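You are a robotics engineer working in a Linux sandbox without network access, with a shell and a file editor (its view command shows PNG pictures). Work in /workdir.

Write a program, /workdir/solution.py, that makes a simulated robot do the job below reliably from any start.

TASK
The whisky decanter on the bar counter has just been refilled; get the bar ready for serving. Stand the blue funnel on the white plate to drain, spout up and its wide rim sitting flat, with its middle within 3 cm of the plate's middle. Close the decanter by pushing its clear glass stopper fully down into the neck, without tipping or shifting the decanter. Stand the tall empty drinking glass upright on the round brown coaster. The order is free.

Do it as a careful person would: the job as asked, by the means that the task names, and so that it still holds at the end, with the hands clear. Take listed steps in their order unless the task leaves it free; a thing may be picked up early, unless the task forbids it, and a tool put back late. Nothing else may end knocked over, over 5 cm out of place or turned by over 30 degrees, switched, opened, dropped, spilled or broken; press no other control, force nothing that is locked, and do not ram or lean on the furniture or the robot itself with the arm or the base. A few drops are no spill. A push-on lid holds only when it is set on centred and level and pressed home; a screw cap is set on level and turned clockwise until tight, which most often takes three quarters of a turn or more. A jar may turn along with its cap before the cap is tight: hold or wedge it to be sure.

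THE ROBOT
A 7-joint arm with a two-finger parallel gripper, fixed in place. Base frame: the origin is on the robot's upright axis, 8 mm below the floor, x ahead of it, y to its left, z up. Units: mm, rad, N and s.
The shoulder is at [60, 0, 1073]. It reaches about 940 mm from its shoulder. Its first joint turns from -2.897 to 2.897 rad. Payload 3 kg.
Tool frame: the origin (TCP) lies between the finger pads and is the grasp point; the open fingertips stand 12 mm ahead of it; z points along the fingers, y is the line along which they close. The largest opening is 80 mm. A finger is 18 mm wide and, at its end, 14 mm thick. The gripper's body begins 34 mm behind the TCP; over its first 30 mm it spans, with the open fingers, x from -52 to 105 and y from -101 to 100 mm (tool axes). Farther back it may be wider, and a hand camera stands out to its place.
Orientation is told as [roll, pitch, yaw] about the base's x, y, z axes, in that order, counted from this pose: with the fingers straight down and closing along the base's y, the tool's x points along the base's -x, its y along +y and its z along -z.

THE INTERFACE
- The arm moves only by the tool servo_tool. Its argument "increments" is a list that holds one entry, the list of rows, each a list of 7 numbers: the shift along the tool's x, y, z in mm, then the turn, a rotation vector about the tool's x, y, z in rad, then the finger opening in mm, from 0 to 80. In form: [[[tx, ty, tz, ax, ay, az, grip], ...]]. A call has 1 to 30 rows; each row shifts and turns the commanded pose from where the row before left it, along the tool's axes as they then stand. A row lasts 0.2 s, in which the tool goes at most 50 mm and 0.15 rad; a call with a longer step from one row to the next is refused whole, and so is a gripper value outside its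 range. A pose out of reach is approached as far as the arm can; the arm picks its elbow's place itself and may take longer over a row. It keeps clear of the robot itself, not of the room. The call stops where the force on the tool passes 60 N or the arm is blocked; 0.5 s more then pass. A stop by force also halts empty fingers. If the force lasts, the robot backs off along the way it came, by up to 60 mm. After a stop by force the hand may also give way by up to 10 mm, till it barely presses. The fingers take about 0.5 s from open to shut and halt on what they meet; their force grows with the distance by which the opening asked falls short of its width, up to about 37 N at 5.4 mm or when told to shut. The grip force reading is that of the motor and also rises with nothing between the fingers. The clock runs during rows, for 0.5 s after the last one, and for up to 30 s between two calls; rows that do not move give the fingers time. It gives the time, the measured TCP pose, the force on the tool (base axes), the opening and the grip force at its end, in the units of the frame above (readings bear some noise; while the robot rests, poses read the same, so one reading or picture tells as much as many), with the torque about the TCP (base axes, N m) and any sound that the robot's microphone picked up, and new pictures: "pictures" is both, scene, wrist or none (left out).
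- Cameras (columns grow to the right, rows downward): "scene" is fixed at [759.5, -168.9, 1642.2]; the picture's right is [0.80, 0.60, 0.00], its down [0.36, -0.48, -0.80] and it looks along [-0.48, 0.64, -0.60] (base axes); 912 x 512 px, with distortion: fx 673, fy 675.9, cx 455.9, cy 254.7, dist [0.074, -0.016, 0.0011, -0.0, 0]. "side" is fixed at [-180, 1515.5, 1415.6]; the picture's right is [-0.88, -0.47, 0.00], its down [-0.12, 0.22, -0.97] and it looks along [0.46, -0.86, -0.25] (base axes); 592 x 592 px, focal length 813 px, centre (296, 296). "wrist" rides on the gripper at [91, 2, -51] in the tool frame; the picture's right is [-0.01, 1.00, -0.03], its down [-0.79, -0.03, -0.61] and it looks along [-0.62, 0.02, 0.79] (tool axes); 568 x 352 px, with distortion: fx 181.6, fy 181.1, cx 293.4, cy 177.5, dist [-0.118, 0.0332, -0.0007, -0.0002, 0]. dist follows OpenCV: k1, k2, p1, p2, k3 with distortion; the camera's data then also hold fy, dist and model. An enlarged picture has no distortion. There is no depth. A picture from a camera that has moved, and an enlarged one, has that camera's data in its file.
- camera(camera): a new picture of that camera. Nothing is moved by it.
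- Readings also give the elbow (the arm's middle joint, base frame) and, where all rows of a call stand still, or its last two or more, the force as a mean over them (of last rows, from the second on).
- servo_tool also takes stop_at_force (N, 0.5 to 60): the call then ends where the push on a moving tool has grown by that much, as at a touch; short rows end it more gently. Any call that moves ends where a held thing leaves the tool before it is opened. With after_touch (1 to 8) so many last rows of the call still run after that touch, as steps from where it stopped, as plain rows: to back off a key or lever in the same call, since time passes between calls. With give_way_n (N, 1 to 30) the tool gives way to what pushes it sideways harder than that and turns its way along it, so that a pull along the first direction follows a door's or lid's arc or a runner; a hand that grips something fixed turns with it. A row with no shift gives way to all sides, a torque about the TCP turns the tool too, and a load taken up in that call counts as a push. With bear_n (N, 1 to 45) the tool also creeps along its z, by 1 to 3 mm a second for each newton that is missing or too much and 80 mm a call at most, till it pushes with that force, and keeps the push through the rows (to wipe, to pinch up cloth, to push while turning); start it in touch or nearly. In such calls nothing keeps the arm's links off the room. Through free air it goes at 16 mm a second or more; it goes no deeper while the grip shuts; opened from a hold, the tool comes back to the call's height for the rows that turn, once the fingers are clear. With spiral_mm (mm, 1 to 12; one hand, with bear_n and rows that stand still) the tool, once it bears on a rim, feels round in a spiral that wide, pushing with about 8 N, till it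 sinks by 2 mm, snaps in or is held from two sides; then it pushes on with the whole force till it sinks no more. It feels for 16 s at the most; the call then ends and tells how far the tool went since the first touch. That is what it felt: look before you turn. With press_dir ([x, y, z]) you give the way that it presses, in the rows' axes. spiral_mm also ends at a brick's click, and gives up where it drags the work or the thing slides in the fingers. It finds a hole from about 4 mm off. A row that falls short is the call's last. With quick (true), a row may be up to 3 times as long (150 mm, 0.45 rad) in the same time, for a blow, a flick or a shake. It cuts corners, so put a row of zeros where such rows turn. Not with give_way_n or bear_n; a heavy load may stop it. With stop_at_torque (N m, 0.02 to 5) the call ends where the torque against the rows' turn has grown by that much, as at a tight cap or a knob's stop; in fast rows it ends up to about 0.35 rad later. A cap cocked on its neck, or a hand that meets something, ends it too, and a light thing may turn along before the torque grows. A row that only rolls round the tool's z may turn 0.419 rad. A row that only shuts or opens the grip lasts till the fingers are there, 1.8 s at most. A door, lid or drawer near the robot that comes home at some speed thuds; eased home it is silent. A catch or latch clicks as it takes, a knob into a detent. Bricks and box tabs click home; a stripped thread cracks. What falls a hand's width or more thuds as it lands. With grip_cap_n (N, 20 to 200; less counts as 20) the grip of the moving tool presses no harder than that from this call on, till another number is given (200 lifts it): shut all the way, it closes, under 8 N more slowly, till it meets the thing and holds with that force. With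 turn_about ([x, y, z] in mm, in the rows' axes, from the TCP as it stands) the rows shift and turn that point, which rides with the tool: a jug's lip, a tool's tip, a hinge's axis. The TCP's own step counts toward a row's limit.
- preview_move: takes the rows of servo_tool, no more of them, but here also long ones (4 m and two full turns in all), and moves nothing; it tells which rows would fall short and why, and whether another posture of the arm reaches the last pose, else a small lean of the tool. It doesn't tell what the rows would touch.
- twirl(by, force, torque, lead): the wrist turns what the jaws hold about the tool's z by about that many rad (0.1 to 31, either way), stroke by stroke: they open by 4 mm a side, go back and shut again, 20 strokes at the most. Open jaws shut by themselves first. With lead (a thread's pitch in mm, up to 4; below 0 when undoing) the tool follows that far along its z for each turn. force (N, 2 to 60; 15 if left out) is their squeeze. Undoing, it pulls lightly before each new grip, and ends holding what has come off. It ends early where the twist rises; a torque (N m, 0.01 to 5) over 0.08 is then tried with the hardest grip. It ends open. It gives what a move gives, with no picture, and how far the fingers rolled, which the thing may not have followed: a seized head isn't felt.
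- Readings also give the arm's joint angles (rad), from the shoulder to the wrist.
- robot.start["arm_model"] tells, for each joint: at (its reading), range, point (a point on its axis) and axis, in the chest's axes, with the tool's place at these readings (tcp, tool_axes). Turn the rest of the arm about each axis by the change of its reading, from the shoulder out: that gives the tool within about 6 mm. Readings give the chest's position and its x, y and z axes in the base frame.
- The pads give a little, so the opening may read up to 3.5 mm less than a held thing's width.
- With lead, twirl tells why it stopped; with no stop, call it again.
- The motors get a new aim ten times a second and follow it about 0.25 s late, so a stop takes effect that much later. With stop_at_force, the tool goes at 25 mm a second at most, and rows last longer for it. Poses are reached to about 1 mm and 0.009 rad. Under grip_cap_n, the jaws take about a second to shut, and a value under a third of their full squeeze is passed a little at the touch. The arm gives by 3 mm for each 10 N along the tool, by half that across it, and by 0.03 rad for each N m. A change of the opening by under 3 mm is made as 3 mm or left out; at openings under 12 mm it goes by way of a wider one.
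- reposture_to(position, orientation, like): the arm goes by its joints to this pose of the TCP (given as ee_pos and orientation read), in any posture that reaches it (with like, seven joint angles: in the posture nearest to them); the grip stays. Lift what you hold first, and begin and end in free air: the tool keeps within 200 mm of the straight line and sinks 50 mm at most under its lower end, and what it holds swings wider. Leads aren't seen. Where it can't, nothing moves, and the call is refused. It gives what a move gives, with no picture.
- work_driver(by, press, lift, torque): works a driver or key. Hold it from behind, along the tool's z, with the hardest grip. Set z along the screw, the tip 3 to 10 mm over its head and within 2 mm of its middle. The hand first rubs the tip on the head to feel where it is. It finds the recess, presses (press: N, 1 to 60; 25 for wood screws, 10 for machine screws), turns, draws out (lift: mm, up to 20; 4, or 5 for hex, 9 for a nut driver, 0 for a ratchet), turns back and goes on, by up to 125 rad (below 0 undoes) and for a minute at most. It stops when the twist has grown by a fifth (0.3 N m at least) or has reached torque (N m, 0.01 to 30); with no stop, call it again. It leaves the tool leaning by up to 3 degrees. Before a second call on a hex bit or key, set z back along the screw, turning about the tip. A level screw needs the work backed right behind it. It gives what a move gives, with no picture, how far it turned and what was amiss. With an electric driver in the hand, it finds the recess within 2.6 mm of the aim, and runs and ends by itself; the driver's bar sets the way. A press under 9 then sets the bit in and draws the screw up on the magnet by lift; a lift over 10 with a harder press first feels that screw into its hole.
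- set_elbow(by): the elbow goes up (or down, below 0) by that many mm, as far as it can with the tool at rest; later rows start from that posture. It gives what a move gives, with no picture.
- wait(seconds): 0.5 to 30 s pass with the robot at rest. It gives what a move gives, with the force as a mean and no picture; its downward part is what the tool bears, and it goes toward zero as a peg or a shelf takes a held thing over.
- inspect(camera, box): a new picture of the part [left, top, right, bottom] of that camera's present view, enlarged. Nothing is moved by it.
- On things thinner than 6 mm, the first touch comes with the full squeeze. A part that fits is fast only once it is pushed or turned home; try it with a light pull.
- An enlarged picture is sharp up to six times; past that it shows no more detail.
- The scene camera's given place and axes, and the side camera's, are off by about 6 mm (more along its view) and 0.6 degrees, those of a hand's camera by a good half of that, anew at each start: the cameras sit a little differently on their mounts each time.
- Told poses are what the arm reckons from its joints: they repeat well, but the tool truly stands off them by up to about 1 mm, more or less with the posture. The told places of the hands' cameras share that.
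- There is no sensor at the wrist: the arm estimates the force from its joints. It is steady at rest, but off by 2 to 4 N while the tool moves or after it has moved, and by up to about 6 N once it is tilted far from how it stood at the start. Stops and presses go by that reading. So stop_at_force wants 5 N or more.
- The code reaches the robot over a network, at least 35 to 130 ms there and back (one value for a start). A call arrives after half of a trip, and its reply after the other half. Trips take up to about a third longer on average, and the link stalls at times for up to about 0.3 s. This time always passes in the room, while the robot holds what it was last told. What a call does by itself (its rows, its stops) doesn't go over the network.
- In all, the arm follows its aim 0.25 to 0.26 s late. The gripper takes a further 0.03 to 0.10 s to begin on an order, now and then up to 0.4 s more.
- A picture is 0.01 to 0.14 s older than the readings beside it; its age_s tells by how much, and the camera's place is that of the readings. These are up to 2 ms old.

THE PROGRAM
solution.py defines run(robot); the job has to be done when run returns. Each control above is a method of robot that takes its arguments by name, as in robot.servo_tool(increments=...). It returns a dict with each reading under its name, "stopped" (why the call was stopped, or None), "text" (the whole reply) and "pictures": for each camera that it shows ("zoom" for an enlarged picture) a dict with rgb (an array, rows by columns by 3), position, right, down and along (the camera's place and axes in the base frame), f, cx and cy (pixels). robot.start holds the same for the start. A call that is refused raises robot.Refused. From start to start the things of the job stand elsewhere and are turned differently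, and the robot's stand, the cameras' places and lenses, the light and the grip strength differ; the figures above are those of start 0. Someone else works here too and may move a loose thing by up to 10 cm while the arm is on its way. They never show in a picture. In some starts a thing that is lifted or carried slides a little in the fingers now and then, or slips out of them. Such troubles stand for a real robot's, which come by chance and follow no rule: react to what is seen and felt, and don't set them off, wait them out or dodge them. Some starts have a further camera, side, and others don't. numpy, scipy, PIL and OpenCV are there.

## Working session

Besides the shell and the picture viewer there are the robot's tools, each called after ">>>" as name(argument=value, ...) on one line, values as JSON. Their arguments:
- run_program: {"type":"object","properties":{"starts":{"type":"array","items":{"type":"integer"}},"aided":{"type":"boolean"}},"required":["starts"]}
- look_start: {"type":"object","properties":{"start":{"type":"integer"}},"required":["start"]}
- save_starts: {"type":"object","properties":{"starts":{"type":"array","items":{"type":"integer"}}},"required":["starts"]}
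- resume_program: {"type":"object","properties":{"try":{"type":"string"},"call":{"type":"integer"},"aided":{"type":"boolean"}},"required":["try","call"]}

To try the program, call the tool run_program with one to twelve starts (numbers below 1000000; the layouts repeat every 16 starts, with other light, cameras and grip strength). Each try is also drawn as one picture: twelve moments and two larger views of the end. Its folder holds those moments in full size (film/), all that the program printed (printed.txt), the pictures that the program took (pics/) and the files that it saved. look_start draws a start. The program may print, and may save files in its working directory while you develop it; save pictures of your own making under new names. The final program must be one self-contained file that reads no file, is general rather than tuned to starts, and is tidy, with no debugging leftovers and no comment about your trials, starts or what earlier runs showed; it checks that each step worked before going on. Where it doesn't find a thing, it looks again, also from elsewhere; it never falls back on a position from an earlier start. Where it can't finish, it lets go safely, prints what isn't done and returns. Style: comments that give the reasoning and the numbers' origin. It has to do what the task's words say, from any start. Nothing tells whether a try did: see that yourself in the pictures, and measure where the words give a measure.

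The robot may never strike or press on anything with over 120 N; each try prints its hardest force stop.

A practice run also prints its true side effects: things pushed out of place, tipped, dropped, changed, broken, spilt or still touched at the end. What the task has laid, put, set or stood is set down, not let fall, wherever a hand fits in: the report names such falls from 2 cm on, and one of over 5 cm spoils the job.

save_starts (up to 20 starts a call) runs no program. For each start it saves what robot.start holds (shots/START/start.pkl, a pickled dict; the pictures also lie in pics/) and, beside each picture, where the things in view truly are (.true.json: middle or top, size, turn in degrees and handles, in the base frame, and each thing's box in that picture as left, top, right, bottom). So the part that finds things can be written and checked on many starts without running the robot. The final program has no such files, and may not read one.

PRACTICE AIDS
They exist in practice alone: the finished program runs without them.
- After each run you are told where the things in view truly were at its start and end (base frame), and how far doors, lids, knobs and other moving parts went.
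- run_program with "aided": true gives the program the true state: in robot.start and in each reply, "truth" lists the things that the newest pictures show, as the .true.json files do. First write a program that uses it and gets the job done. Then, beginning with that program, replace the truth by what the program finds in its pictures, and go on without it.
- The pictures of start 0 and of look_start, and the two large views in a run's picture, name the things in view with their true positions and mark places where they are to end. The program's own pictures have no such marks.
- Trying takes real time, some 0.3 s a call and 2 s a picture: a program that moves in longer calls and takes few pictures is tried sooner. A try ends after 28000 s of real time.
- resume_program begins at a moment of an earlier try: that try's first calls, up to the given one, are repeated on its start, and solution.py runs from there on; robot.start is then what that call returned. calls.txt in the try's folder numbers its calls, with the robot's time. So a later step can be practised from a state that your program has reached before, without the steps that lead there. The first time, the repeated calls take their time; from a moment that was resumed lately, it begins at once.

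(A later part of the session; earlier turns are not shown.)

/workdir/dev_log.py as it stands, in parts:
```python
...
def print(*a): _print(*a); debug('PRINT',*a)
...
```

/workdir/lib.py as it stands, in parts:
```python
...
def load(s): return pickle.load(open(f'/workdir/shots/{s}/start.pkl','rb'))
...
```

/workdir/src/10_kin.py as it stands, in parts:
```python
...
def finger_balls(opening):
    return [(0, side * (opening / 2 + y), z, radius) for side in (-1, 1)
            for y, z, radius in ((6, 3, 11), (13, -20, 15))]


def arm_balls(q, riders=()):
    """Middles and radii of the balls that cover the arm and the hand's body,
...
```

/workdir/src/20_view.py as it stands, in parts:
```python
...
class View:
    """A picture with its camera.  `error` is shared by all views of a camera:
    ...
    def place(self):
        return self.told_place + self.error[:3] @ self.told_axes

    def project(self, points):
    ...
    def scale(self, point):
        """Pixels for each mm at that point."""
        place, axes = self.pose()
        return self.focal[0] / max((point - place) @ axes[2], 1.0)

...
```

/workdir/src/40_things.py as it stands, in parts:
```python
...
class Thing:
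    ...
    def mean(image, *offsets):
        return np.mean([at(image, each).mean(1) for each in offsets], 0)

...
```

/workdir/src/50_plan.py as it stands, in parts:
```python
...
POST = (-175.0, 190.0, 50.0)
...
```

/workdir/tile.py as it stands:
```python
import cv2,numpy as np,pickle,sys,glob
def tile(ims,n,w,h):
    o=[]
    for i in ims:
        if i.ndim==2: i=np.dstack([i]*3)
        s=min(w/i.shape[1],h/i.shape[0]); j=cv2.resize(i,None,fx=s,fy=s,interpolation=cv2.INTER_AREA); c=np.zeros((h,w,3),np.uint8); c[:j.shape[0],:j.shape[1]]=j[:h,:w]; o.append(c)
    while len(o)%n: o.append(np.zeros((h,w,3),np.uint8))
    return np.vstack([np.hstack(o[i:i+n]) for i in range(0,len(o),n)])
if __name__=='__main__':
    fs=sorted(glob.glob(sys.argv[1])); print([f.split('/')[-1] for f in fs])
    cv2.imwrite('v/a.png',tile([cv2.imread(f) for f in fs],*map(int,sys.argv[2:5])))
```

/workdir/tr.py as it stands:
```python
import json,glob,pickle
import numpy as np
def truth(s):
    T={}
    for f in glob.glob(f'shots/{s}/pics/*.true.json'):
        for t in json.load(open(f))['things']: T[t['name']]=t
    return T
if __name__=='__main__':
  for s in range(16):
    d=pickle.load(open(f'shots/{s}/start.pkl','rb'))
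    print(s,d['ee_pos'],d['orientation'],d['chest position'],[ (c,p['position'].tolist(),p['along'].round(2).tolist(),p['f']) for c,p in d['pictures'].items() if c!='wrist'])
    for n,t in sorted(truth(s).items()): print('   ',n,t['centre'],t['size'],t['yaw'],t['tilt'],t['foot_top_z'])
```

```bash
cd /workdir && cat lg.py rep.py lib.py tl.py; python3 lg.py 011_start68 0 4; cat runs/011_start68/debug.txt; cat runs/011_start68/printed.txt | tail -20; ls runs
```

```text
import sys,pickle,numpy as np
np.set_printoptions(precision=1,suppress=True,linewidth=200)
L=pickle.load(open(f'runs/{sys.argv[1]}/log.pkl','rb'));a,b=int(sys.argv[2]),int(sys.argv[3]);key=sys.argv[4:] 
for i,(n,kw,r) in enumerate(L):
    if a<=i<=b:
        print(i,n[:5],len(kw.get('increments',[[]])[0]),r.get('t'),r.get('ee_pos'),r.get('force'),r.get('finger_gap'),r.get('stopped') or '',r.get('heard') or '',[(t['name'][-7:],t['centre'],t['tilt']) for t in r.get('truth') or [] if any(k in t['name'] for k in key)])
"""compact report of runs: python3 rep.py 010 [-v]"""
import sys,glob,pickle,re,numpy as np
for d in sorted(glob.glob(f'runs/{sys.argv[1]}*'),key=lambda d:(d[5:8],int(d.split('start')[1]))):
    try: L=pickle.load(open(d+'/log.pkl','rb'));D=open(d+'/debug.txt').read().splitlines()
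    except Exception: print(d,'no log');continue
    T={};T0={}
    for n,kw,r in L:
        for t in r.get('truth') or []:
            if 'centre' in t: T[t['name']]=t;T0.setdefault(t['name'],t)
    s=d[5:]
    if 'decanter stopper' in T:
        for a,b in(('highball glass','coaster'),('funnel','side plate'),('decanter stopper','crystal decanter')):
            e=np.subtract(T[a]['centre'],T[b]['centre']);s+=f" | {a[-7:]} {np.hypot(*e[:2]):.0f} z{e[2]:.0f} t{T[a]['tilt']}"
        s+=' moved '+str([(n[-8:],int(m)) for n in T if n not in('highball glass','funnel','decanter stopper') and (m:=np.linalg.norm(np.subtract(T[n]['centre'],T0[n]['centre'])))>1.5])
    print(s)
    keep=[l for l in D if (re.search(sys.argv[2],l) if len(sys.argv)>2 else re.search('PRINT|wide|REFUSED',l)) and 'force on the tool changed b | heard: None' not in l]
    print('    '+'; '.join(re.sub(r'\s+',' ',l) for l in keep))
import glob,pickle,time,sys
for f in sorted(glob.glob('/workdir/src/[0-9]*.py')): exec(compile(open(f).read(),f,'exec'))
from tile import tile
from tr import truth
np.set_printoptions(precision=2,suppress=True,linewidth=200)
def load(s): return pickle.load(open(f'/workdir/shots/{s}/start.pkl','rb'))
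def load_run(d):
    """log with pictures put back; entries (name, kwargs, reply, last reading)"""
    L=pickle.load(open(d+'/log.pkl','rb')); files={}
    for f in sorted(glob.glob(d+'/pics/*.png')): files.setdefault(f.split('_')[-1][:-4],[]).append(f)
    out=[];rd=None
    for n,kw,r in L:
        if 'joint angles' in r: rd=r
        for c,p in r['pictures'].items(): p['rgb']=cv2.imread(files[c].pop(0))[...,::-1].copy()
        out.append((n,kw,r,rd))
    return out
def views_of(L,err=None):
    err=err or {c:np.zeros(6) for c in('wrist','scene','side')};V=[]
    for i,(n,kw,r,rd) in enumerate(L):
        for c,p in r['pictures'].items():
            cam=kw.get('camera',c);v=View(cam,p,rd,err[cam]);v.zoomed=c=='zoom';v.call=i;v.reading=rd;v.truth=r.get('truth');V.append(v)
    return V,err
def run_truth(L):
    T={}
    for n,kw,r,rd in L:
        for t in r.get('truth') or []: T[t['name']]=t
    return T
NAMES={'funnel':'funnel','plate':'side plate','decanter':'crystal decanter','glass':'highball glass','coaster':'coaster','stopper':'decanter stopper'}
def cached(s,run='007'):
    err,cs,ts=pickle.load(open(f'/workdir/cache/{s}.pkl','rb'))
    L=load_run(f'/workdir/runs/{run}_start{s}');V,err=views_of(L,err);T=run_truth(L);C=Counter(cs);th={}
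    for n,st in ts.items(): th[n]=Thing(n,C,st); th[n].state[:]=st
    Z=[v for v in V if v.zoomed]
    for v in Z: prepare(v,C,C.to_base([350,250,50]))
    return Z,C,th,T
def calibrated(d):
    L=load_run('/workdir/runs/'+d);V,err=views_of(L)
    W=[v for v in V if v.zoomed and v.camera=='wrist'][:7]
    C,_=find_counter([v for v in V if not v.zoomed and v.camera!='side'][:4]);adjust([C],W,[(C.state,(20,20,15,0.05))],(30,15,6))
    T0=run_truth(L[:W[-1].call+1]);th={n:Thing(n,C,T0[NAMES[n]]['centre']) for n in('glass','coaster','plate','decanter')}
    adjust([C,*th.values()],W,[(C.state,(10,10,10,0.03)),(W[0].error,CAMERA_DOUBT['wrist'])]+[(t.state,t.doubt) for t in th.values()],(10,5,3,2,2))
    return L,V,W,C,th
import sys,glob,cv2
from tile import tile
d=sys.argv[1];a,b=int(sys.argv[2]),int(sys.argv[3]);n=int(sys.argv[4]) if len(sys.argv)>4 else 3;w=int(sys.argv[5]) if len(sys.argv)>5 else 480
fs=[f for f in sorted(glob.glob(f'runs/{d}/pics/*.png')) if a<=int(f.split('/')[-1].split('_')[0])<=b];print([f.split('/')[-1][:-4] for f in fs])
ims=[cv2.imread(f) for f in fs]
for i,f in zip(ims,fs): cv2.putText(i,f.split('/')[-1][:3],(5,22),0,0.7,(0,255,255),2)
cv2.imwrite('v/a.png',tile(ims,n,w,w*5//8))
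0 start 0 0.0 [-11.2, 485.2, 1341.2] [0.0, 0.0, 0.0] 80.1   []
1 servo 16 3.3 [-8.7, 469.2, 1335.0] [0.0, 0.0, -0.2] 80.1   []
[0] REFUSED reposture_to it found no way there; nothing moved [ 1.7 -0.8  0.   2.3  0.   1.7  0. ]
[1] cpu 1
  File "<frozen runpy>", line 88, in _run_code
  File "solution.py", line 1436, in run
    try: _run(_L)
         ~~~~^^^^
  File "solution.py", line 1385, in run
    bar = Bar(arm, Eyes(robot, arm))
  File "solution.py", line 1107, in __init__
    self.counter = self._find_counter()
                   ~~~~~~~~~~~~~~~~~~^^
  File "solution.py", line 1127, in _find_counter
    self.arm.move(stance, 16)
    ~~~~~~~~~~~~~^^^^^^^^^^^^
  File "solution.py", line 1039, in move
    self.glide([self.stance, goal], step, **options)
    ~~~~~~~~~~^^^^^^^^^^^^^^^^^^^^^^^^^^^^^^^^^^^^^^
  File "solution.py", line 1015, in glide
    raise Trouble(f"the arm fell short: {stopped}")
<run_path>.Trouble: the arm fell short: None
003_start3
004_start3
005_start19
005_start3
006_start32
006_start33
006_start46
007_start48
007_start49
007_start50
007_start51
007_start52
007_start53
007_start54
007_start55
007_start56
007_start57
007_start58
007_start59
008_start51
009_start51
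010_start54
010_start57
010_start60
010_start61
011_start61
011_start62
011_start63
011_start64
011_start65
011_start66
011_start68
011_start71
```

```bash
cd /workdir && python3 - <<'E'
import pickle,glob,numpy as np
L=pickle.load(open('runs/011_start68/log.pkl','rb'))
for n,kw,r in L:
    print({k:v for k,v in r.items() if k in('joint angles','elbow','ee_pos','orientation')}); print(r['text'][:900] if n!='start' else '')
print(L[0][2]['pictures'].keys(),[(c,p['position']) for c,p in L[0][2]['pictures'].items()])
for s in list(range(32)):
    r=pickle.load(open(f'shots/{s}/start.pkl','rb'))
    print(s,r['ee_pos'],r['joint angles'],r['elbow'],list(r['pictures']))
E
```

```text
{'ee_pos': [-11.2, 485.2, 1341.2], 'orientation': [0.0, 0.0, 0.0], 'joint angles': [1.84, -0.134, -0.108, 1.522, -0.014, 1.754, 1.728], 'elbow': [57.9, 40.0, 1397.0]}

{'ee_pos': [-8.7, 469.2, 1335.0], 'orientation': [0.0, -0.002, -0.377], 'joint angles': [1.553, -0.194, 0.14, 1.6, 0.026, 1.733, 2.07], 'elbow': [48.9, 19.1, 1399.2]}
t: 3.3
ee_pos: [-8.7, 469.2, 1335.0]
orientation: [0.0, -0.002, -0.377]
force: [0.0, 0.0, -0.2]
moment: [0.16, -0.17, 0.0]
finger_gap: 80.1
gripper_force: 0.0
joint angles: [1.553, -0.194, 0.14, 1.6, 0.026, 1.733, 2.07]
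elbow: [48.9, 19.1, 1399.2]
out of reach, approached as far as the arm can: row 7 (row 7: the arm would meet the robot's body; short by 4.0 mm and 0.087 rad)
joints allow a turn about the tool's z of: [0.0, -5.76]
chest position: [-0.2, 0.2, 1073.0]
chest axes: [[1.0, 0.0, 0.0], [0.0, 1.0, 0.0], [0.0, 0.0, 1.0]]
dict_keys(['scene', 'wrist', 'side']) [('scene', array([-141. ,  865.5, 1835.8])), ('wrist', array([-100.9,  480.6, 1391.9])), ('side', array([-546.4,  699.1, 1375. ]))]
0 [362.6, 120.4, 1364.1] [0.157, -0.593, 0.127, 1.864, 0.077, 1.869, 0.286] [-49.0, -7.0, 1380.9] ['scene', 'wrist', 'side']
1 [-28.7, 450.2, 1241.9] [0.826, -0.459, 0.738, 1.957, 0.302, 1.536, 1.497] [-38.1, -25.1, 1382.8] ['scene', 'wrist', 'side']
2 [424.2, 109.6, 1354.9] [0.15, -0.45, 0.096, 1.787, 0.044, 1.803, 0.246] [-4.0, -2.2, 1393.0] ['scene', 'wrist', 'side']
3 [368.8, 329.1, 1263.0] [0.766, -0.326, 0.042, 1.927, 0.014, 1.539, 0.805] [41.0, -14.0, 1398.9] ['scene', 'wrist', 'side']
4 [-70.6, 555.1, 1297.7] [1.878, 0.089, -0.082, 1.372, 0.007, 1.682, 1.796] [33.0, 106.9, 1380.9] ['scene', 'wrist', 'side']
5 [489.0, 81.3, 1339.7] [0.093, -0.304, 0.073, 1.7, 0.023, 1.744, 0.168] [43.9, 5.0, 1398.9] ['scene', 'wrist', 'side']
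6 [-11.3, 512.3, 1293.4] [0.874, -0.141, 0.757, 1.611, 0.098, 1.634, 1.634] [25.8, 48.1, 1394.1] ['scene', 'wrist', 'side']
7 [98.7, 433.6, 1274.1] [1.229, -0.375, 0.199, 1.934, 0.073, 1.578, 1.414] [31.0, -32.9, 1396.8] ['scene', 'wrist', 'side']
8 [34.1, 403.0, 1315.8] [1.422, -0.435, 0.154, 1.878, 0.065, 1.691, 1.567] [39.0, -56.1, 1394.1] ['scene', 'wrist', 'side']
9 [356.9, 391.9, 1246.8] [0.894, -0.209, 0.024, 1.852, 0.007, 1.501, 0.918] [68.1, 13.0, 1398.8] ['scene', 'wrist', 'side']
10 [498.5, 135.7, 1272.1] [0.251, -0.298, 0.04, 1.874, 0.012, 1.564, 0.288] [46.0, -0.2, 1398.9] ['scene', 'wrist', 'side']
11 [172.8, 336.9, 1337.8] [1.08, -0.545, 0.106, 1.906, 0.056, 1.778, 1.182] [7.9, -77.9, 1385.9] ['scene', 'wrist', 'side']
12 [428.0, 104.4, 1334.8] [0.141, -0.471, 0.093, 1.861, 0.042, 1.751, 0.234] [-10.1, -1.8, 1392.0] ['scene', 'wrist', 'side']
13 [-109.5, 463.8, 1239.7] [1.257, -0.253, 0.576, 1.866, 0.138, 1.491, 1.808] [13.8, 2.0, 1396.0] ['scene', 'wrist', 'side']
14 [12.1, 452.2, 1249.4] [0.852, -0.429, 0.649, 1.95, 0.255, 1.541, 1.449] [-25.1, -20.9, 1388.1] ['scene', 'wrist', 'side']
15 [514.7, 160.6, 1344.3] [0.265, -0.159, 0.066, 1.541, 0.007, 1.754, 0.332] [89.3, 13.0, 1398.1] ['scene', 'wrist', 'side']
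16 [215.2, 326.9, 1281.0] [1.004, -0.583, 0.084, 2.091, 0.045, 1.634, 1.079] [-3.0, -84.9, 1382.2] ['scene', 'wrist', 'side']
17 [-31.8, 484.0, 1296.4] [1.894, -0.176, -0.119, 1.688, -0.021, 1.63, 1.775] [60.9, 27.0, 1397.9] ['scene', 'wrist', 'side']
18 [455.0, 168.7, 1284.9] [0.227, -0.38, 0.136, 1.915, 0.051, 1.606, 0.356] [17.1, 0.9, 1397.0] ['scene', 'wrist', 'side']
19 [394.7, 258.8, 1259.0] [0.569, -0.414, 0.07, 2.014, 0.028, 1.539, 0.632] [13.0, -23.0, 1395.0] ['scene', 'wrist', 'side']
20 [422.2, 320.3, 1323.0] [0.677, -0.178, 0.04, 1.618, 0.007, 1.702, 0.719] [77.9, 18.9, 1398.9] ['scene', 'wrist', 'side']
21 [248.4, 305.8, 1347.2] [0.813, -0.525, 0.131, 1.864, 0.065, 1.796, 0.941] [-8.0, -56.2, 1387.1] ['scene', 'wrist', 'side']
22 [353.7, 170.4, 1284.1] [0.363, -0.649, 0.105, 2.126, 0.065, 1.662, 0.454] [-61.0, -36.1, 1374.0] ['scene', 'wrist', 'side']
23 [449.3, 242.5, 1281.0] [0.508, -0.291, 0.04, 1.847, 0.012, 1.585, 0.545] [47.8, -3.0, 1399.0] ['scene', 'wrist', 'side']
24 [10.1, 516.8, 1294.0] [0.871, -0.127, 0.728, 1.6, 0.086, 1.635, 1.602] [30.9, 51.2, 1394.0] ['scene', 'wrist', 'side']
25 [379.1, 232.6, 1281.3] [0.52, -0.485, 0.08, 2.016, 0.035, 1.609, 0.592] [-8.2, -31.0, 1391.1] ['scene', 'wrist', 'side']
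26 [373.1, 115.3, 1330.2] [0.138, -0.618, 0.129, 1.977, 0.077, 1.778, 0.26] [-57.2, -5.9, 1378.0] ['scene', 'wrist', 'side']
27 [407.5, 263.6, 1262.0] [0.592, -0.372, 0.045, 1.97, 0.017, 1.543, 0.634] [25.9, -18.2, 1396.9] ['scene', 'wrist', 'side']
28 [487.3, 100.9, 1291.9] [0.129, -0.344, 0.08, 1.868, 0.026, 1.618, 0.206] [30.1, 3.1, 1398.0] ['scene', 'wrist', 'side']
29 [259.2, 390.5, 1270.4] [1.037, -0.36, 0.049, 1.937, 0.017, 1.566, 1.084] [39.1, -27.1, 1398.1] ['scene', 'wrist', 'side']
30 [163.6, 293.8, 1322.2] [0.993, -0.693, 0.138, 2.047, 0.087, 1.784, 1.119] [-25.9, -110.1, 1368.1] ['scene', 'wrist', 'side']
31 [346.4, 407.5, 1344.2] [0.944, -0.105, 0.014, 1.48, 0.002, 1.766, 0.956] [88.1, 40.9, 1396.1] ['scene', 'wrist', 'side']
```

```bash
cd /workdir && grep -h REFUSED runs/*/debug.txt; ls runs/011_start68 runs/011_start68/pics
```

```text
[28] REFUSED reposture_to it found no way there; nothing moved [ 1.5 -0.8  0.1  2.1 -0.1  1.1 -3. ]
[30] REFUSED reposture_to it found no way there; nothing moved [ 1.5 -0.8  0.1  2.1 -0.1  1.1 -3. ]
[117] REFUSED reposture_to it found no way there; nothing moved [ 1.6 -0.9  0.   2.2 -0.   1.2 -3. ]
[118] REFUSED reposture_to it found no way there; nothing moved [ 1.6 -0.9  0.   2.2 -0.   1.2 -3. ]
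[0] REFUSED reposture_to it found no way there; nothing moved [ 1.7 -0.8  0.   2.3  0.   1.7  0. ]
runs/011_start68:
calls.txt
debug.txt
film
film.png
log.pkl
pics
printed.txt
solution.py

runs/011_start68/pics:
000_scene.json
000_scene.png
000_side.json
000_side.png
000_wrist.json
000_wrist.png
```

```bash
cd /workdir && cat > t20.py <<'E'
from lib import *
def pg(q):
    m,r=arm_balls(q,finger_balls(80)); d=np.linalg.norm(m[...,:2]-POST[:2],axis=-1)-POST[2]-r; i=d.argmin(); return round(d[i]),int(i),m[i].round()
for q in ([1.5,-0.8,0.1,2.1,-0.1,1.1,-3],[1.6,-0.9,0,2.2,0,1.2,-3],[1.72,-0.8,0,2.3,0,1.7,0],[1.553, -0.194, 0.14, 1.6, 0.026, 1.733, 2.07]): print('refused',pg(q))
o=[]
for d in sorted(glob.glob('runs/*/log.pkl')):
    for i,(n,kw,r) in enumerate(pickle.load(open(d,'rb'))):
        if 'joint angles' in r: o.append((*pg(r['joint angles']),n,d[5:-8],i,r['joint angles']))
o.sort(key=lambda x:x[0])
for x in o[:25]: print(*x)
E
python3 t20.py; python3 lg.py 011_start62 26 32; python3 - <<'E'
import pickle
L=pickle.load(open('/workdir/runs/011_start62/log.pkl','rb'))
for i in (29,31,118,119): print(L[i][2]['text'])
E
```

```text
refused (22, 9, array([ -50.,  182., 1520.]))
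refused (54, 9, array([ -22.,  149., 1516.]))
refused (23, 9, array([ -48.,  194., 1462.]))
refused (41, 7, array([ -65.,  264., 1525.]))
26 repos 0 38.2 [237.8, 217.2, 1601.3] [0.6, -0.4, -0.3] 79.9   []
27 repos 0 39.2 [200.2, 242.7, 1630.9] [1.0, -0.2, 0.7] 79.9   []
28 repos 0 41.2 [51.4, 281.6, 1708.2] [0.6, -0.5, -0.2] 79.9   []
29 servo 13 44.8 [50.7, 320.9, 1594.8] [-0.1, -0.6, 0.9] 79.9   []
30 servo 13 49.4 [49.2, 359.2, 1484.7] [0.3, 0.2, 1.2] 79.9   []
31 repos 0 52.1 [45.8, 438.6, 1260.1] [0.5, 0.4, 0.4] 79.9   []
32 inspe 0 None None None None   []
t: 44.8
ee_pos: [50.7, 320.9, 1594.8]
orientation: [0.133, 0.883, -1.619]
force: [-0.1, -0.6, 0.9]
moment: [0.33, 0.02, 0.31]
finger_gap: 79.9
gripper_force: 0.0
joint angles: [1.719, -0.726, 0.026, 1.655, -0.291, 1.375, -2.927]
elbow: [79.8, -147.1, 1363.9]
joints allow a turn about the tool's z of: [0.0, -0.873]
chest position: [-0.2, 0.1, 1072.9]
chest axes: [[1.0, 0.0, 0.0], [0.0, 1.0, -0.0001], [0.0, 0.0001, 1.0]]
t: 52.1
ee_pos: [45.8, 438.6, 1260.1]
orientation: [-0.006, 0.747, -1.534]
force: [0.5, 0.4, 0.4]
moment: [0.17, 0.07, 0.21]
finger_gap: 79.9
gripper_force: 0.0
joint angles: [1.63, -0.764, -0.024, 2.562, -0.021, 0.597, -3.131]
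elbow: [70.9, -158.9, 1357.9]
chest position: [-0.2, 0.0, 1072.9]
chest axes: [[1.0, 0.0, 0.0], [0.0, 1.0, 0.0], [0.0, 0.0, 1.0]]
t: 223.3
ee_pos: [34.7, 357.0, 1366.9]
orientation: [-0.064, 0.548, -1.656]
force: [0.0, 0.0, 0.1]
moment: [0.07, 0.13, 0.17]
finger_gap: 79.9
gripper_force: 0.1
joint angles: [2.058, -0.892, -0.204, 2.225, -0.316, 1.265, -2.749]
elbow: [166.0, -165.0, 1334.0]
joints allow a turn about the tool's z of: [0.0, -1.222]
chest position: [-0.1, 0.1, 1072.9]
chest axes: [[1.0, 0.0, -0.0001], [0.0, 1.0, -0.0001], [0.0001, 0.0001, 1.0]]
t: 225.2
ee_pos: [24.8, 277.5, 1478.0]
orientation: [-0.089, 0.246, -1.723]
force: [0.1, 0.9, -0.3]
moment: [0.1, -0.07, 0.07]
finger_gap: 79.9
gripper_force: 0.1
joint angles: [1.682, -0.668, -0.002, 1.646, 0.023, 1.904, -2.88]
elbow: [74.8, -130.0, 1372.1]
chest position: [-0.2, 0.0, 1072.9]
chest axes: [[1.0, 0.0, 0.0], [0.0, 1.0, 0.0], [0.0, 0.0, 1.0]]Traceback (most recent call last):
  File "/workdir/t20.py", line 7, in <module>
    for i,(n,kw,r) in enumerate(pickle.load(open(d,'rb'))):
          ^^^^^^^^
ValueError: too many values to unpack (expected 3)
```

View /workdir/runs/011_start68/film.png

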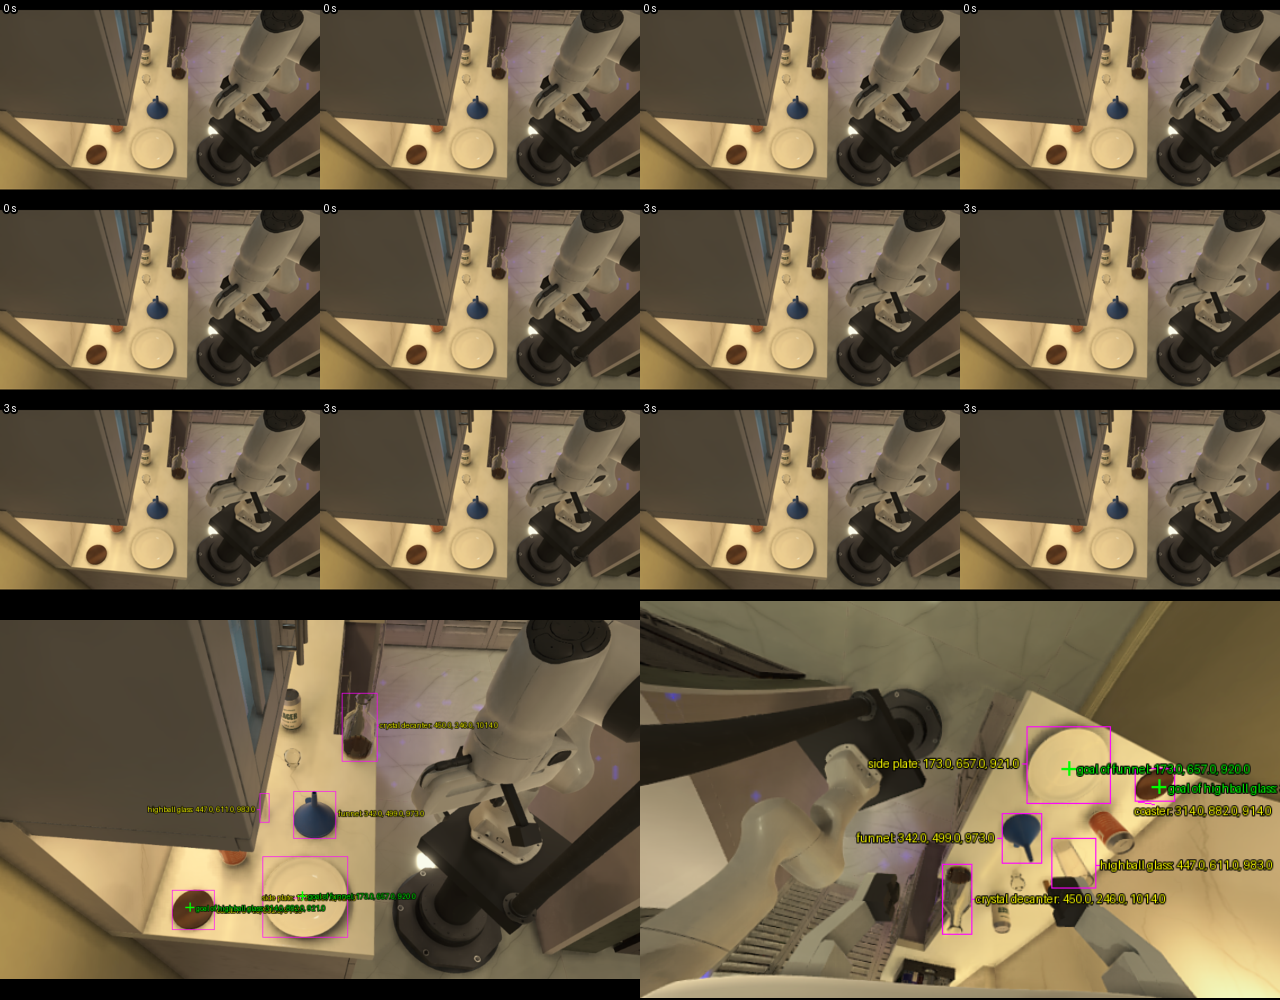

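```bash
cd /workdir && sed -i "s#runs/\*/log.pkl#runs/0[01][01789]*/log.pkl#" t20.py && python3 t20.py; python3 - <<'E'
import pickle
r=pickle.load(open('/workdir/shots/0/start.pkl','rb'))
print(r['arm_model'])
E
```

```text
refused (22, 9, array([ -50.,  182., 1520.]))
refused (54, 9, array([ -22.,  149., 1516.]))
refused (23, 9, array([ -48.,  194., 1462.]))
refused (41, 7, array([ -65.,  264., 1525.]))
-14 6 [-105.  243. 1468.] start 007_start49 0 [0.415, -0.431, 1.051, 1.726, 0.372, 1.634, 1.449]
6 7 [ -88.  235. 1454.] reposture_to 007_start53 6 [1.187, -0.412, 0.426, 1.977, 0.014, 1.534, 1.522]
6 9 [ -74.  232. 1451.] reposture_to 011_start62 6 [1.59, -0.688, 0.12, 2.227, -0.07, 1.569, 1.36]
13 9 [ -62.  157. 1448.] reposture_to 007_start59 15 [1.834, -0.888, -0.002, 2.381, -0.002, 1.45, -3.142]
14 9 [ -62.  156. 1448.] reposture_to 007_start49 15 [1.836, -0.89, -0.002, 2.382, -0.003, 1.45, -3.14]
15 9 [ -56.  196. 1469.] reposture_to 007_start49 1 [1.693, -0.784, 0.031, 2.271, 0.023, 1.651, -0.031]
15 2 [ -52.  147. 1345.] reposture_to 007_start56 6 [2.201, 0.316, -0.419, 1.19, -0.024, 1.676, 1.669]
18 2 [ -69.  109. 1356.] reposture_to 011_start63 1 [-0.464, -0.78, -0.007, 2.267, -0.003, 1.656, 0.009]
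19 2 [ -44.  157. 1343.] reposture_to 007_start54 14 [2.138, 0.328, -0.415, 1.171, -0.017, 1.688, 1.669]
21 9 [ -53.  162. 1448.] reposture_to 007_start54 16 [1.78, -0.894, -0.002, 2.384, -0.005, 1.449, -3.138]
21 9 [ -52.  214. 1444.] reposture_to 011_start62 111 [1.51, -0.785, 0.113, 2.304, -0.063, 1.567, 1.189]
23 8 [ -61.  180. 1445.] reposture_to 011_start65 6 [1.553, -0.707, 0.094, 2.26, -0.044, 1.48, 0.77]
26 8 [ -57.  180. 1445.] reposture_to 011_start65 10 [1.552, -0.707, 0.086, 2.26, -0.045, 1.477, 0.75]
31 8 [ -52.  183. 1445.] reposture_to 011_start65 11 [1.548, -0.705, 0.075, 2.26, -0.051, 1.475, 0.733]
32 7 [ -62.  239. 1497.] start 007_start51 0 [0.944, -0.459, 0.469, 1.881, 0.201, 1.67, 1.389]
32 7 [ -62.  239. 1497.] start 008_start51 0 [0.944, -0.459, 0.469, 1.881, 0.201, 1.67, 1.389]
32 7 [ -62.  239. 1497.] start 009_start51 0 [0.944, -0.459, 0.469, 1.881, 0.201, 1.67, 1.389]
34 9 [ -38.  172. 1449.] reposture_to 007_start48 16 [1.689, -0.89, -0.003, 2.381, -0.003, 1.454, -3.14]
35 9 [ -36.  204. 1470.] reposture_to 007_start50 1 [1.669, -0.78, -0.005, 2.267, -0.002, 1.655, 0.0]
35 2 [ -27.  159. 1347.] reposture_to 007_start50 14 [2.068, 0.304, -0.445, 1.211, -0.023, 1.674, 1.662]
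36 9 [ -37.  207. 1469.] reposture_to 011_start65 2 [1.592, -0.782, 0.033, 2.269, 0.021, 1.655, -0.031]
37 9 [ -35.  174. 1449.] reposture_to 007_start50 16 [1.681, -0.888, -0.007, 2.381, -0.005, 1.452, -3.136]
37 7 [ -61.  251. 1454.] reposture_to 007_start56 8 [1.147, -0.387, 0.389, 1.976, 0.014, 1.454, 1.086]
37 2 [-100.   56. 1355.] reposture_to 010_start60 4 [-0.099, -0.784, 0.0, 2.269, 0.0, 1.653, 0.0]
38 7 [ -58.  247. 1506.] start 007_start50 0 [1.311, -0.318, 0.278, 1.782, 0.084, 1.665, 1.583]
{'at': [0.15708, -0.59324, 0.12671, 1.86419, 0.07645, 1.86942, 0.28554], 'range': [[-2.86234, 2.86234], [-1.72788, 1.72788], [-2.86234, 2.86234], [0.10472, 3.03687], [-2.86234, 2.86234], [-0.57596, 3.12414], [-3.64774, 2.07694]], 'point': [[60.0, 0.0, 0.0], [60.0, 0.0, 0.0], [-114.5, -27.6, 262.0], [-49.1, -6.7, 307.8], [278.9, 95.3, 498.2], [278.9, 95.3, 498.2], [362.9, 120.1, 391.0]], 'axis': [[0.0, 0.0, 1.0], [-0.1564, 0.9877, 0.0], [-0.5522, -0.0874, 0.8291], [-0.2586, 0.9634, -0.0706], [0.9184, 0.2679, 0.2911], [-0.2807, 0.9598, 0.0024], [-0.0038, 0.0014, -1.0]], 'slides': [False, False, False, False, False, False, False], 'tcp': [362.6, 120.3, 291.0], 'tool_axes': [[-1.0, 0.001, 0.0038], [0.001, 1.0, 0.0014], [-0.0038, 0.0014, -1.0]]}
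```

```bash
cd /workdir && python3 lg.py 011_start61 30 46 highball coaster; grep -n -A12 'grip glass' runs/011_start61/debug.txt | head -40; grep -h 'touch' runs/011*/debug.txt
```

```text
30 inspe 0 None None None None   [('l glass', [441.0, 589.0, 997.0], 0), ('coaster', [173.0, 801.0, 928.0], 0)]
31 servo 3 48.3 [437.7, 583.6, 1092.8] [0.0, 0.0, 1.0] 80.0   [('l glass', [441.0, 589.0, 997.0], 0), ('coaster', [173.0, 801.0, 928.0], 0)]
32 servo 14 51.7 [437.5, 583.5, 1053.6] [0.8, -0.5, 1.9] 80.0   [('l glass', [441.0, 589.0, 997.0], 0), ('coaster', [173.0, 801.0, 928.0], 0)]
33 servo 3 52.9 [437.5, 583.5, 1053.6] [0.7, -0.6, 1.9] 71.0   [('l glass', [441.0, 589.0, 997.0], 0), ('coaster', [173.0, 801.0, 928.0], 0)]
34 servo 3 54.2 [437.5, 583.5, 1053.6] [0.3, -0.1, 1.9] 64.3   [('l glass', [441.0, 589.0, 997.0], 0), ('coaster', [173.0, 801.0, 928.0], 0)]
35 servo 10 56.8 [438.4, 583.8, 1084.0] [0.9, -0.6, -1.3] 64.3   [('l glass', [441.0, 589.0, 1027.0], 0), ('coaster', [173.0, 801.0, 928.0], 0)]
36 servo 14 60.4 [351.9, 676.0, 1086.7] [-0.3, -0.6, 0.8] 64.3   [('l glass', [354.0, 681.0, 1030.0], 1), ('coaster', [173.0, 801.0, 928.0], 0)]
37 servo 14 63.8 [246.1, 754.9, 1091.5] [-0.5, -0.1, -0.4] 63.6   [('l glass', [248.0, 760.0, 1035.0], 1), ('coaster', [173.0, 801.0, 928.0], 0)]
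38 inspe 0 None None None None   [('l glass', [248.0, 760.0, 1035.0], 1), ('coaster', [173.0, 801.0, 928.0], 0)]
39 servo 10 66.5 [172.0, 795.1, 1085.3] [-0.3, 0.3, 1.2] 63.6   [('l glass', [174.0, 800.0, 1028.0], 1), ('coaster', [173.0, 801.0, 928.0], 0)]
40 servo 20 71.1 [172.3, 795.0, 1060.8] [-0.3, 0.7, 6.5] 63.6   [('l glass', [174.0, 800.0, 1004.0], 0), ('coaster', [173.0, 801.0, 928.0], 0)]
41 servo 8 73.3 [172.8, 794.8, 1082.3] [-2.9, -0.4, -0.1] 63.6   [('l glass', [174.0, 800.0, 1025.0], 1), ('coaster', [173.0, 801.0, 928.0], 0)]
42 servo 18 77.7 [321.8, 701.8, 1083.0] [-1.1, -0.2, -0.2] 62.4   [('l glass', [325.0, 708.0, 1026.0], 1), ('coaster', [173.0, 801.0, 928.0], 0)]
43 servo 18 81.8 [438.6, 584.1, 1084.8] [0.5, 0.7, 0.5] 62.4   [('l glass', [443.0, 590.0, 1028.0], 1), ('coaster', [173.0, 801.0, 928.0], 0)]
44 servo 27 87.5 [438.0, 583.6, 1054.1] [0.2, 0.2, 1.0] 62.4 stopped in row 25: the force on the tool changed by as much as was asked; the commanded pose now lies on the row's line, as far along as the tool got  [('l glass', [442.0, 589.0, 997.0], 1), ('coaster', [173.0, 801.0, 928.0], 0)]
45 servo 3 88.8 [438.0, 583.6, 1054.2] [0.1, 0.0, 1.4] 70.3   [('l glass', [442.0, 588.0, 997.0], 0), ('coaster', [173.0, 801.0, 928.0], 0)]
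46 servo 3 90.2 [438.0, 583.6, 1054.2] [0.2, 0.0, 1.4] 80.0   [('l glass', [442.0, 588.0, 997.0], 0), ('coaster', [173.0, 801.0, 928.0], 0)]
9:[26] grip glass 0.70 -3.14 29.45 0.00
10-[30] close glass 0.89 [-1.  -0.5  0. ]
11-[34] gap 64.30 [ 0.3 -0.1  1.9]
12-[35] place glass 51.50 -0.16
13-[38] close coaster 0.73 [-0.5  1.5  0. ]
14-[40] touch False -0.14 [0.  0.4 5.3] 63.60
15-[40] PRINT Looking again, because the glass met nothing to stand on.
16-[44]   ! stopped in row 25: the force on the tool changed b | heard: None
17-[70] coaster [ 42. 258.   0.] 0.88
18-[70] plate [154.  74.   0.] 0.72
19-[70] funnel [350.  66.   0.] 0.61 0.01
20-[70] glass [377. 316.   0.] 0.79 0.03
21-[70] decanter [526. 101.   0.] 0.83
--
25:[70] grip glass 0.70 -3.14 28.23 0.00
26-[74] close glass 0.88 [0.5 2.  0. ]
27-[78] gap 63.00 [0.8 0.1 2. ]
28-[79] place glass 51.51 -0.16
29-[82] close coaster 0.75 [-0.5  1.   0. ]
30-[84]   ! stopped in row 20: the force on the tool changed b | heard: None
31-[84] touch True 0.31 [-0.4 -1.2  3.2] 63.00
32-[87] grip funnel 0.30 -3.14 48.39 -0.48
33-[90] close funnel 0.77 [-0.5  0.5  0. ]
34-[94] gap 16.60 [-0.7  0.5  0.9]
35-[95] place funnel 75.70 -0.08
36-[98] close plate 0.62 [-0.5  0.   0. ]
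37-[100]   ! stopped in row 20: the force on the tool changed b | heard: None
[40] touch False -0.14 [0.  0.4 5.3] 63.60
[84] touch True 0.31 [-0.4 -1.2  3.2] 63.00
[100] touch True 1.25 [-0.6 -0.9  0.8] 16.40
[124] touch True [-0.   0.4  0.2] [0.  0.  1.7] 47.90
[46] touch True 1.26 [0.2 0.4 1.9] 63.70
[71] touch True 1.32 [0.9 0.5 2. ] 16.20
[92] touch True [-0.1  0.1  1.6] [-0.8  2.4  1.8] 47.80
[40] touch True 0.83 [-2.2 -0.2  1.5] 62.40
[65] touch True 1.29 [-0.9  1.3  1.8] 16.60
[86] touch True [0.1 0.5 1.8] [-1.7 -0.5 -0.7] 47.50
[45] touch True 0.08 [ 0.2 -0.2  1.3] 64.10
[61] touch True 1.54 [ 0.9 -0.6  0.9] 16.60
[82] touch True [-0.  -0.4  0.7] [-0.9 -0.8  1.3] 47.90
[40] touch True 0.54 [-1.6 -0.9  3.3] 64.40
[56] touch True 0.86 [-0.7 -0.3  0.5] 16.20
[77] touch True [-0.2 -0.5  0.5] [-1.6  1.   3.1] 47.90
[36] touch True 1.46 [-0.5 -2.7  2.9] 63.10
[51] touch True 1.64 [ 0.4 -1.8  0.2] 16.30
[73] touch True [-0.5 -0.7 -0.1] [-1.7  0.7 -0.6] 47.50
[39] touch True 0.51 [ 0.3  0.8 -0.1] 64.90
[58] touch True 19.03 [ 0.9 -1.4  1.1] 15.00
[80] touch True [0.5 0.4 0.9] [-1.6 -3.4  3.9] 47.80
```

```bash
cd /workdir && for d in runs/01[01]*; do echo $d $(grep -h 'grip stopper' $d/debug.txt | tail -1); grep -h 'press' $d/debug.txt; done; python3 - <<'E'
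import pickle
L=pickle.load(open('/workdir/runs/011_start62/log.pkl','rb'))
for i in (93,94): print(L[i][2]['text'][-600:])
print(L[93][2].keys())
E
```

```text
runs/010_start54 [65] grip stopper 0.05 0 29.92 -0.32
[82] press 20 [-0.1  0.   1.2] [-3.  -1.7 21.5] 47.30 snap
[83] press 45 [-0.1  0.   1.1] [-5.3 -3.4 44.2] 47.30 None
[84] press 3 [0.3 0.  1.2] [-1.   0.4  2. ] 47.30 None
runs/010_start57 [97] grip stopper 0.40 0 13.61 -1.28
[118] press 20 [-0.   0.   1.6] [-0.4 -0.3 17.5] 47.50 None
[119] press 45 [-0.5  0.1  0.6] [-8.5 -3.3 42.5] 47.50 snap
[120] press 3 [-0.3 -1.1  0.7] [-0.6  1.   0.4] 47.50 None
runs/010_start60 [57] grip stopper 0.05 0 21.76 -0.48
[75] press 20 [ 0.4 -0.5  2.1] [-0.6 -0.4 20.3] 47.00 None
[76] press 45 [ 0.7 -0.1 -0.1] [-1.8  0.3 46.3] 47.40 snap
[77] press 3 [-0.2 -0.2 -0. ] [ 1.7 -1.3  3.8] 47.00 None
runs/010_start61 [170] grip stopper -0.20 0 34.42 -0.80
[191] press 20 [-0.4  0.3  9.7] [-3.4  0.3 19.7] 47.00 None
[192] press 45 [-0.9  1.   9.4] [-4.7  0.8 44.4] 47.00 None
[193] press 3 [0.2 0.1 9.6] [-0.9  2.4  1.4] 47.00 None
runs/011_start61 [103] grip stopper -0.20 0 16.60 0.64
[125] press 15 [0.2 0.7 0. ] [ 0.2 -1.2 13.3] 47.90 None
[126] press 25 [ 0.4  0.8 -0.1] [-0.7 -1.8 22.9] 47.90 None
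[127] press 35 [ 0.6  0.9 -0.2] [-0.4 -2.8 33.9] 47.90 None
[128] press 45 [ 0.6  0.6 -1.2] [-2.  -4.6 43.9] 47.90 snap
runs/011_start62 [74] grip stopper 0.05 0 30.90 -0.16
[93] press 15 [0.6 0.2 1.3] [-1.6  1.9 16.3] 47.80 None
[94] press 25 [ 0.6 -0.   0.2] [-4.4  1.3 26.8] 47.80 snap
runs/011_start63 [68] grip stopper -0.00 0 29.83 -0.08
[87] press 15 [0.3 0.5 0.7] [-2.7  0.2 10.3] 47.50 snap
runs/011_start64 [64] grip stopper -0.00 0 30.23 -0.32
[83] press 15 [-0.  -0.7 -0.6] [-2.7 -4.7 15.5] 47.90 snap
runs/011_start65 [59] grip stopper 0.05 0 29.48 -0.16
[78] press 15 [ 0.1 -0.5  0.2] [-1.3  0.7 14.3] 47.90 None
[79] press 25 [ 0.5  0.4 -0.6] [-2.5  1.1 24.3] 47.90 snap
runs/011_start66 [54] grip stopper 0.20 0 18.21 -1.36
[74] press 15 [0.5 0.2 0. ] [-2.5 -1.4 16. ] 47.50 None
[75] press 25 [1.1 0.6 0. ] [-3.1 -1.6 26.8] 47.50 None
[76] press 35 [1.9 1.  0. ] [-4.2 -2.8 35.9] 47.50 None
[77] press 45 [ 2.4  1.4 -0.1] [-5.2 -3.8 46.1] 47.50 None
runs/011_start68
runs/011_start71 [62] grip stopper 0.45 0 13.92 -1.12
[81] press 15 [1.6 0.7 0.9] [-3.6 -3.8 14.9] 47.80 None
[82] press 25 [ 2.1  0.9 -0.1] [-5.8 -4.  24.4] 47.80 snap
t: 180.0
ee_pos: [427.4, 134.2, 1146.0]
orientation: [-0.004, -0.054, 0.669]
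force: [-0.6, 1.3, 14.0]
mean force: [-0.9, 1.25, 13.32]
moment: [-0.09, 0.06, -0.05]
finger_gap: 47.8
gripper_force: 61.5
joint angles: [0.469, -0.565, -0.106, 2.436, -0.047, 1.215, -0.274]
elbow: [-25.0, -53.0, 1384.0]
joints allow a turn about the tool's z of: [3.316, -4.363]
chest position: [-0.4, -0.1, 1072.9]
chest axes: [[1.0, 0.0, 0.0002], [0.0, 1.0, 0.0001], [-0.0002, -0.0001, 1.0]]
t: 182.1
ee_pos: [427.3, 134.0, 1144.9]
orientation: [-0.005, -0.056, 0.669]
force: [-3.4, 0.7, 24.5]
mean force: [-2.38, 0.63, 22.96]
moment: [-0.19, 0.12, -0.01]
finger_gap: 47.8
gripper_force: 62.2
joint angles: [0.469, -0.565, -0.105, 2.44, -0.047, 1.21, -0.274]
elbow: [-25.0, -53.0, 1384.0]
joints allow a turn about the tool's z of: [3.316, -4.363]
chest position: [-0.7, -0.1, 1072.9]
chest axes: [[1.0, 0.0, 0.0005], [0.0, 1.0, 0.0001], [-0.0005, -0.0001, 1.0]]
heard: snap
dict_keys(['stopped', 'text', 't', 'ee_pos', 'orientation', 'force', 'mean force', 'moment', 'finger_gap', 'gripper_force', 'joint angles', 'elbow', "joints allow a turn about the tool's z of", 'chest position', 'chest axes', 'truth', 'pictures'])
```

```bash
cd /workdir && python3 lg.py 011_start66 71 82 stopper crystal; python3 lg.py 011_start62 91 96 stopper crystal
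```

```text
71 inspe 0 None None None None   [('ecanter', [443.0, 275.0, 1015.0], 0), ('stopper', [444.0, 276.0, 1181.0], 0)]
72 servo 7 144.0 [441.9, 274.6, 1174.5] [2.5, 0.9, -2.6] 47.5   [('ecanter', [443.0, 275.0, 1015.0], 0), ('stopper', [444.0, 275.0, 1162.0], 0)]
73 servo 23 149.3 [441.7, 273.8, 1146.6] [0.8, 1.6, -3.2] 47.5 stopped in row 23: the force on the tool changed by as much as was asked; the commanded pose now lies on the row's line, as far along as the tool got snap [('ecanter', [443.0, 275.0, 1015.0], 0), ('stopper', [443.0, 275.0, 1135.0], 0)]
74 servo 8 151.5 [442.6, 274.7, 1146.7] [0.0, -0.5, 13.4] 47.5   [('ecanter', [444.0, 276.0, 1015.0], 0), ('stopper', [444.0, 276.0, 1135.0], 0)]
75 servo 8 153.7 [443.1, 274.9, 1146.7] [-0.6, -0.7, 24.2] 47.5   [('ecanter', [444.0, 276.0, 1015.0], 0), ('stopper', [444.0, 276.0, 1135.0], 0)]
76 servo 8 156.0 [443.5, 275.2, 1146.7] [-1.7, -1.9, 33.3] 47.5   [('ecanter', [445.0, 276.0, 1015.0], 0), ('stopper', [445.0, 276.0, 1135.0], 0)]
77 servo 8 158.2 [443.7, 275.3, 1146.6] [-2.7, -2.9, 43.5] 47.5   [('ecanter', [445.0, 276.0, 1015.0], 0), ('stopper', [445.0, 276.0, 1135.0], 0)]
78 servo 8 160.4 [442.4, 274.6, 1146.6] [1.1, 1.6, 2.4] 47.5   [('ecanter', [444.0, 275.0, 1015.0], 0), ('stopper', [444.0, 275.0, 1135.0], 0)]
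79 servo 3 162.2 [442.4, 274.6, 1146.6] [0.5, 0.3, -0.4] 55.6   [('ecanter', [444.0, 275.0, 1015.0], 0), ('stopper', [444.0, 275.0, 1135.0], 0)]
80 servo 3 163.7 [442.4, 274.6, 1146.6] [0.6, 0.2, -0.3] 79.6   [('ecanter', [444.0, 275.0, 1015.0], 0), ('stopper', [444.0, 275.0, 1135.0], 0)]
81 servo 10 166.3 [443.2, 275.1, 1206.1] [2.2, 1.7, -1.5] 79.6   [('ecanter', [444.0, 275.0, 1015.0], 0), ('stopper', [444.0, 275.0, 1135.0], 0)]
82 repos 0 169.3 [466.0, 153.6, 1287.9] [1.9, 1.5, -0.2] 79.6   [('ecanter', [444.0, 275.0, 1015.0], 0), ('stopper', [444.0, 275.0, 1135.0], 0)]
91 servo 7 173.1 [427.3, 133.9, 1172.3] [1.0, -0.6, -2.3] 47.8   [('ecanter', [427.0, 134.0, 1013.0], 0), ('stopper', [427.0, 134.0, 1160.0], 0)]
92 servo 23 177.8 [426.9, 134.2, 1146.3] [0.2, 1.8, -0.5] 47.8 stopped in row 21: the force on the tool changed by as much as was asked; the commanded pose now lies on the row's line, as far along as the tool got  [('ecanter', [427.0, 134.0, 1013.0], 0), ('stopper', [427.0, 134.0, 1134.0], 0)]
93 servo 8 180.0 [427.4, 134.2, 1146.0] [-0.6, 1.3, 14.0] 47.8   [('ecanter', [427.0, 134.0, 1013.0], 0), ('stopper', [427.0, 134.0, 1133.0], 0)]
94 servo 8 182.1 [427.3, 134.0, 1144.9] [-3.4, 0.7, 24.5] 47.8  snap [('ecanter', [427.0, 134.0, 1013.0], 0), ('stopper', [427.0, 134.0, 1132.0], 0)]
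95 servo 8 184.3 [427.0, 134.0, 1144.9] [2.6, 1.6, 1.9] 47.8   [('ecanter', [427.0, 134.0, 1013.0], 0), ('stopper', [427.0, 134.0, 1133.0], 0)]
96 servo 3 186.3 [427.3, 134.0, 1144.9] [0.0, 1.7, -0.5] 55.9   [('ecanter', [427.0, 134.0, 1013.0], 0), ('stopper', [427.0, 134.0, 1132.0], 0)]
```

```bash
cd /workdir && cat > t21.py <<'E'
from lib import *
ims=[]
for s in range(32):
    r=load(s)
    for c in('side','scene'):
        v=View(c,r['pictures'][c],r,np.zeros(6))
        P=v.project(np.array([[-175,190,z] for z in (1400,1500,1600,1700)]))
        if (P>20).all() and (P<v.size-20).all() and v.scale(np.array([-175,190,1600]))<5:
            im=v.rgb[...,::-1].copy()
            for p in P: cv2.circle(im,p.astype(int),2,(0,255,255),-1)
            k=v.scale(np.array([-175,190,1550.]));M=np.array([[0.7/k,0,0],[0,0.7/k,0]]);M[:,2]=160-P[1:3].mean(0)*0.7/k
            im=cv2.warpAffine(im,M,(320,320));cv2.putText(im,f'{s} {c} {v.place[:2].round(-1)}',(5,18),0,0.5,(0,255,255),1);ims.append(im)
print(len(ims));cv2.imwrite('v/a.png',tile(ims[:8],4,280,280))
E
python3 t21.py
```

```text
0Traceback (most recent call last):
  File "/workdir/t21.py", line 13, in <module>
    print(len(ims));cv2.imwrite('v/a.png',tile(ims[:8],4,280,280))
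                                          ~~~~^^^^^^^^^^^^^^^^^^^
  File "/workdir/tile.py", line 8, in tile
    return np.vstack([np.hstack(o[i:i+n]) for i in range(0,len(o),n)])
           ~~~~~~~~~^^^^^^^^^^^^^^^^^^^^^^^^^^^^^^^^^^^^^^^^^^^^^^^^^^
    return _nx.concatenate(arrs, 0, dtype=dtype, casting=casting)
           ~~~~~~~~~~~~~~~^^^^^^^^^^^^^^^^^^^^^^^^^^^^^^^^^^^^^^^
ValueError: need at least one array to concatenate
```

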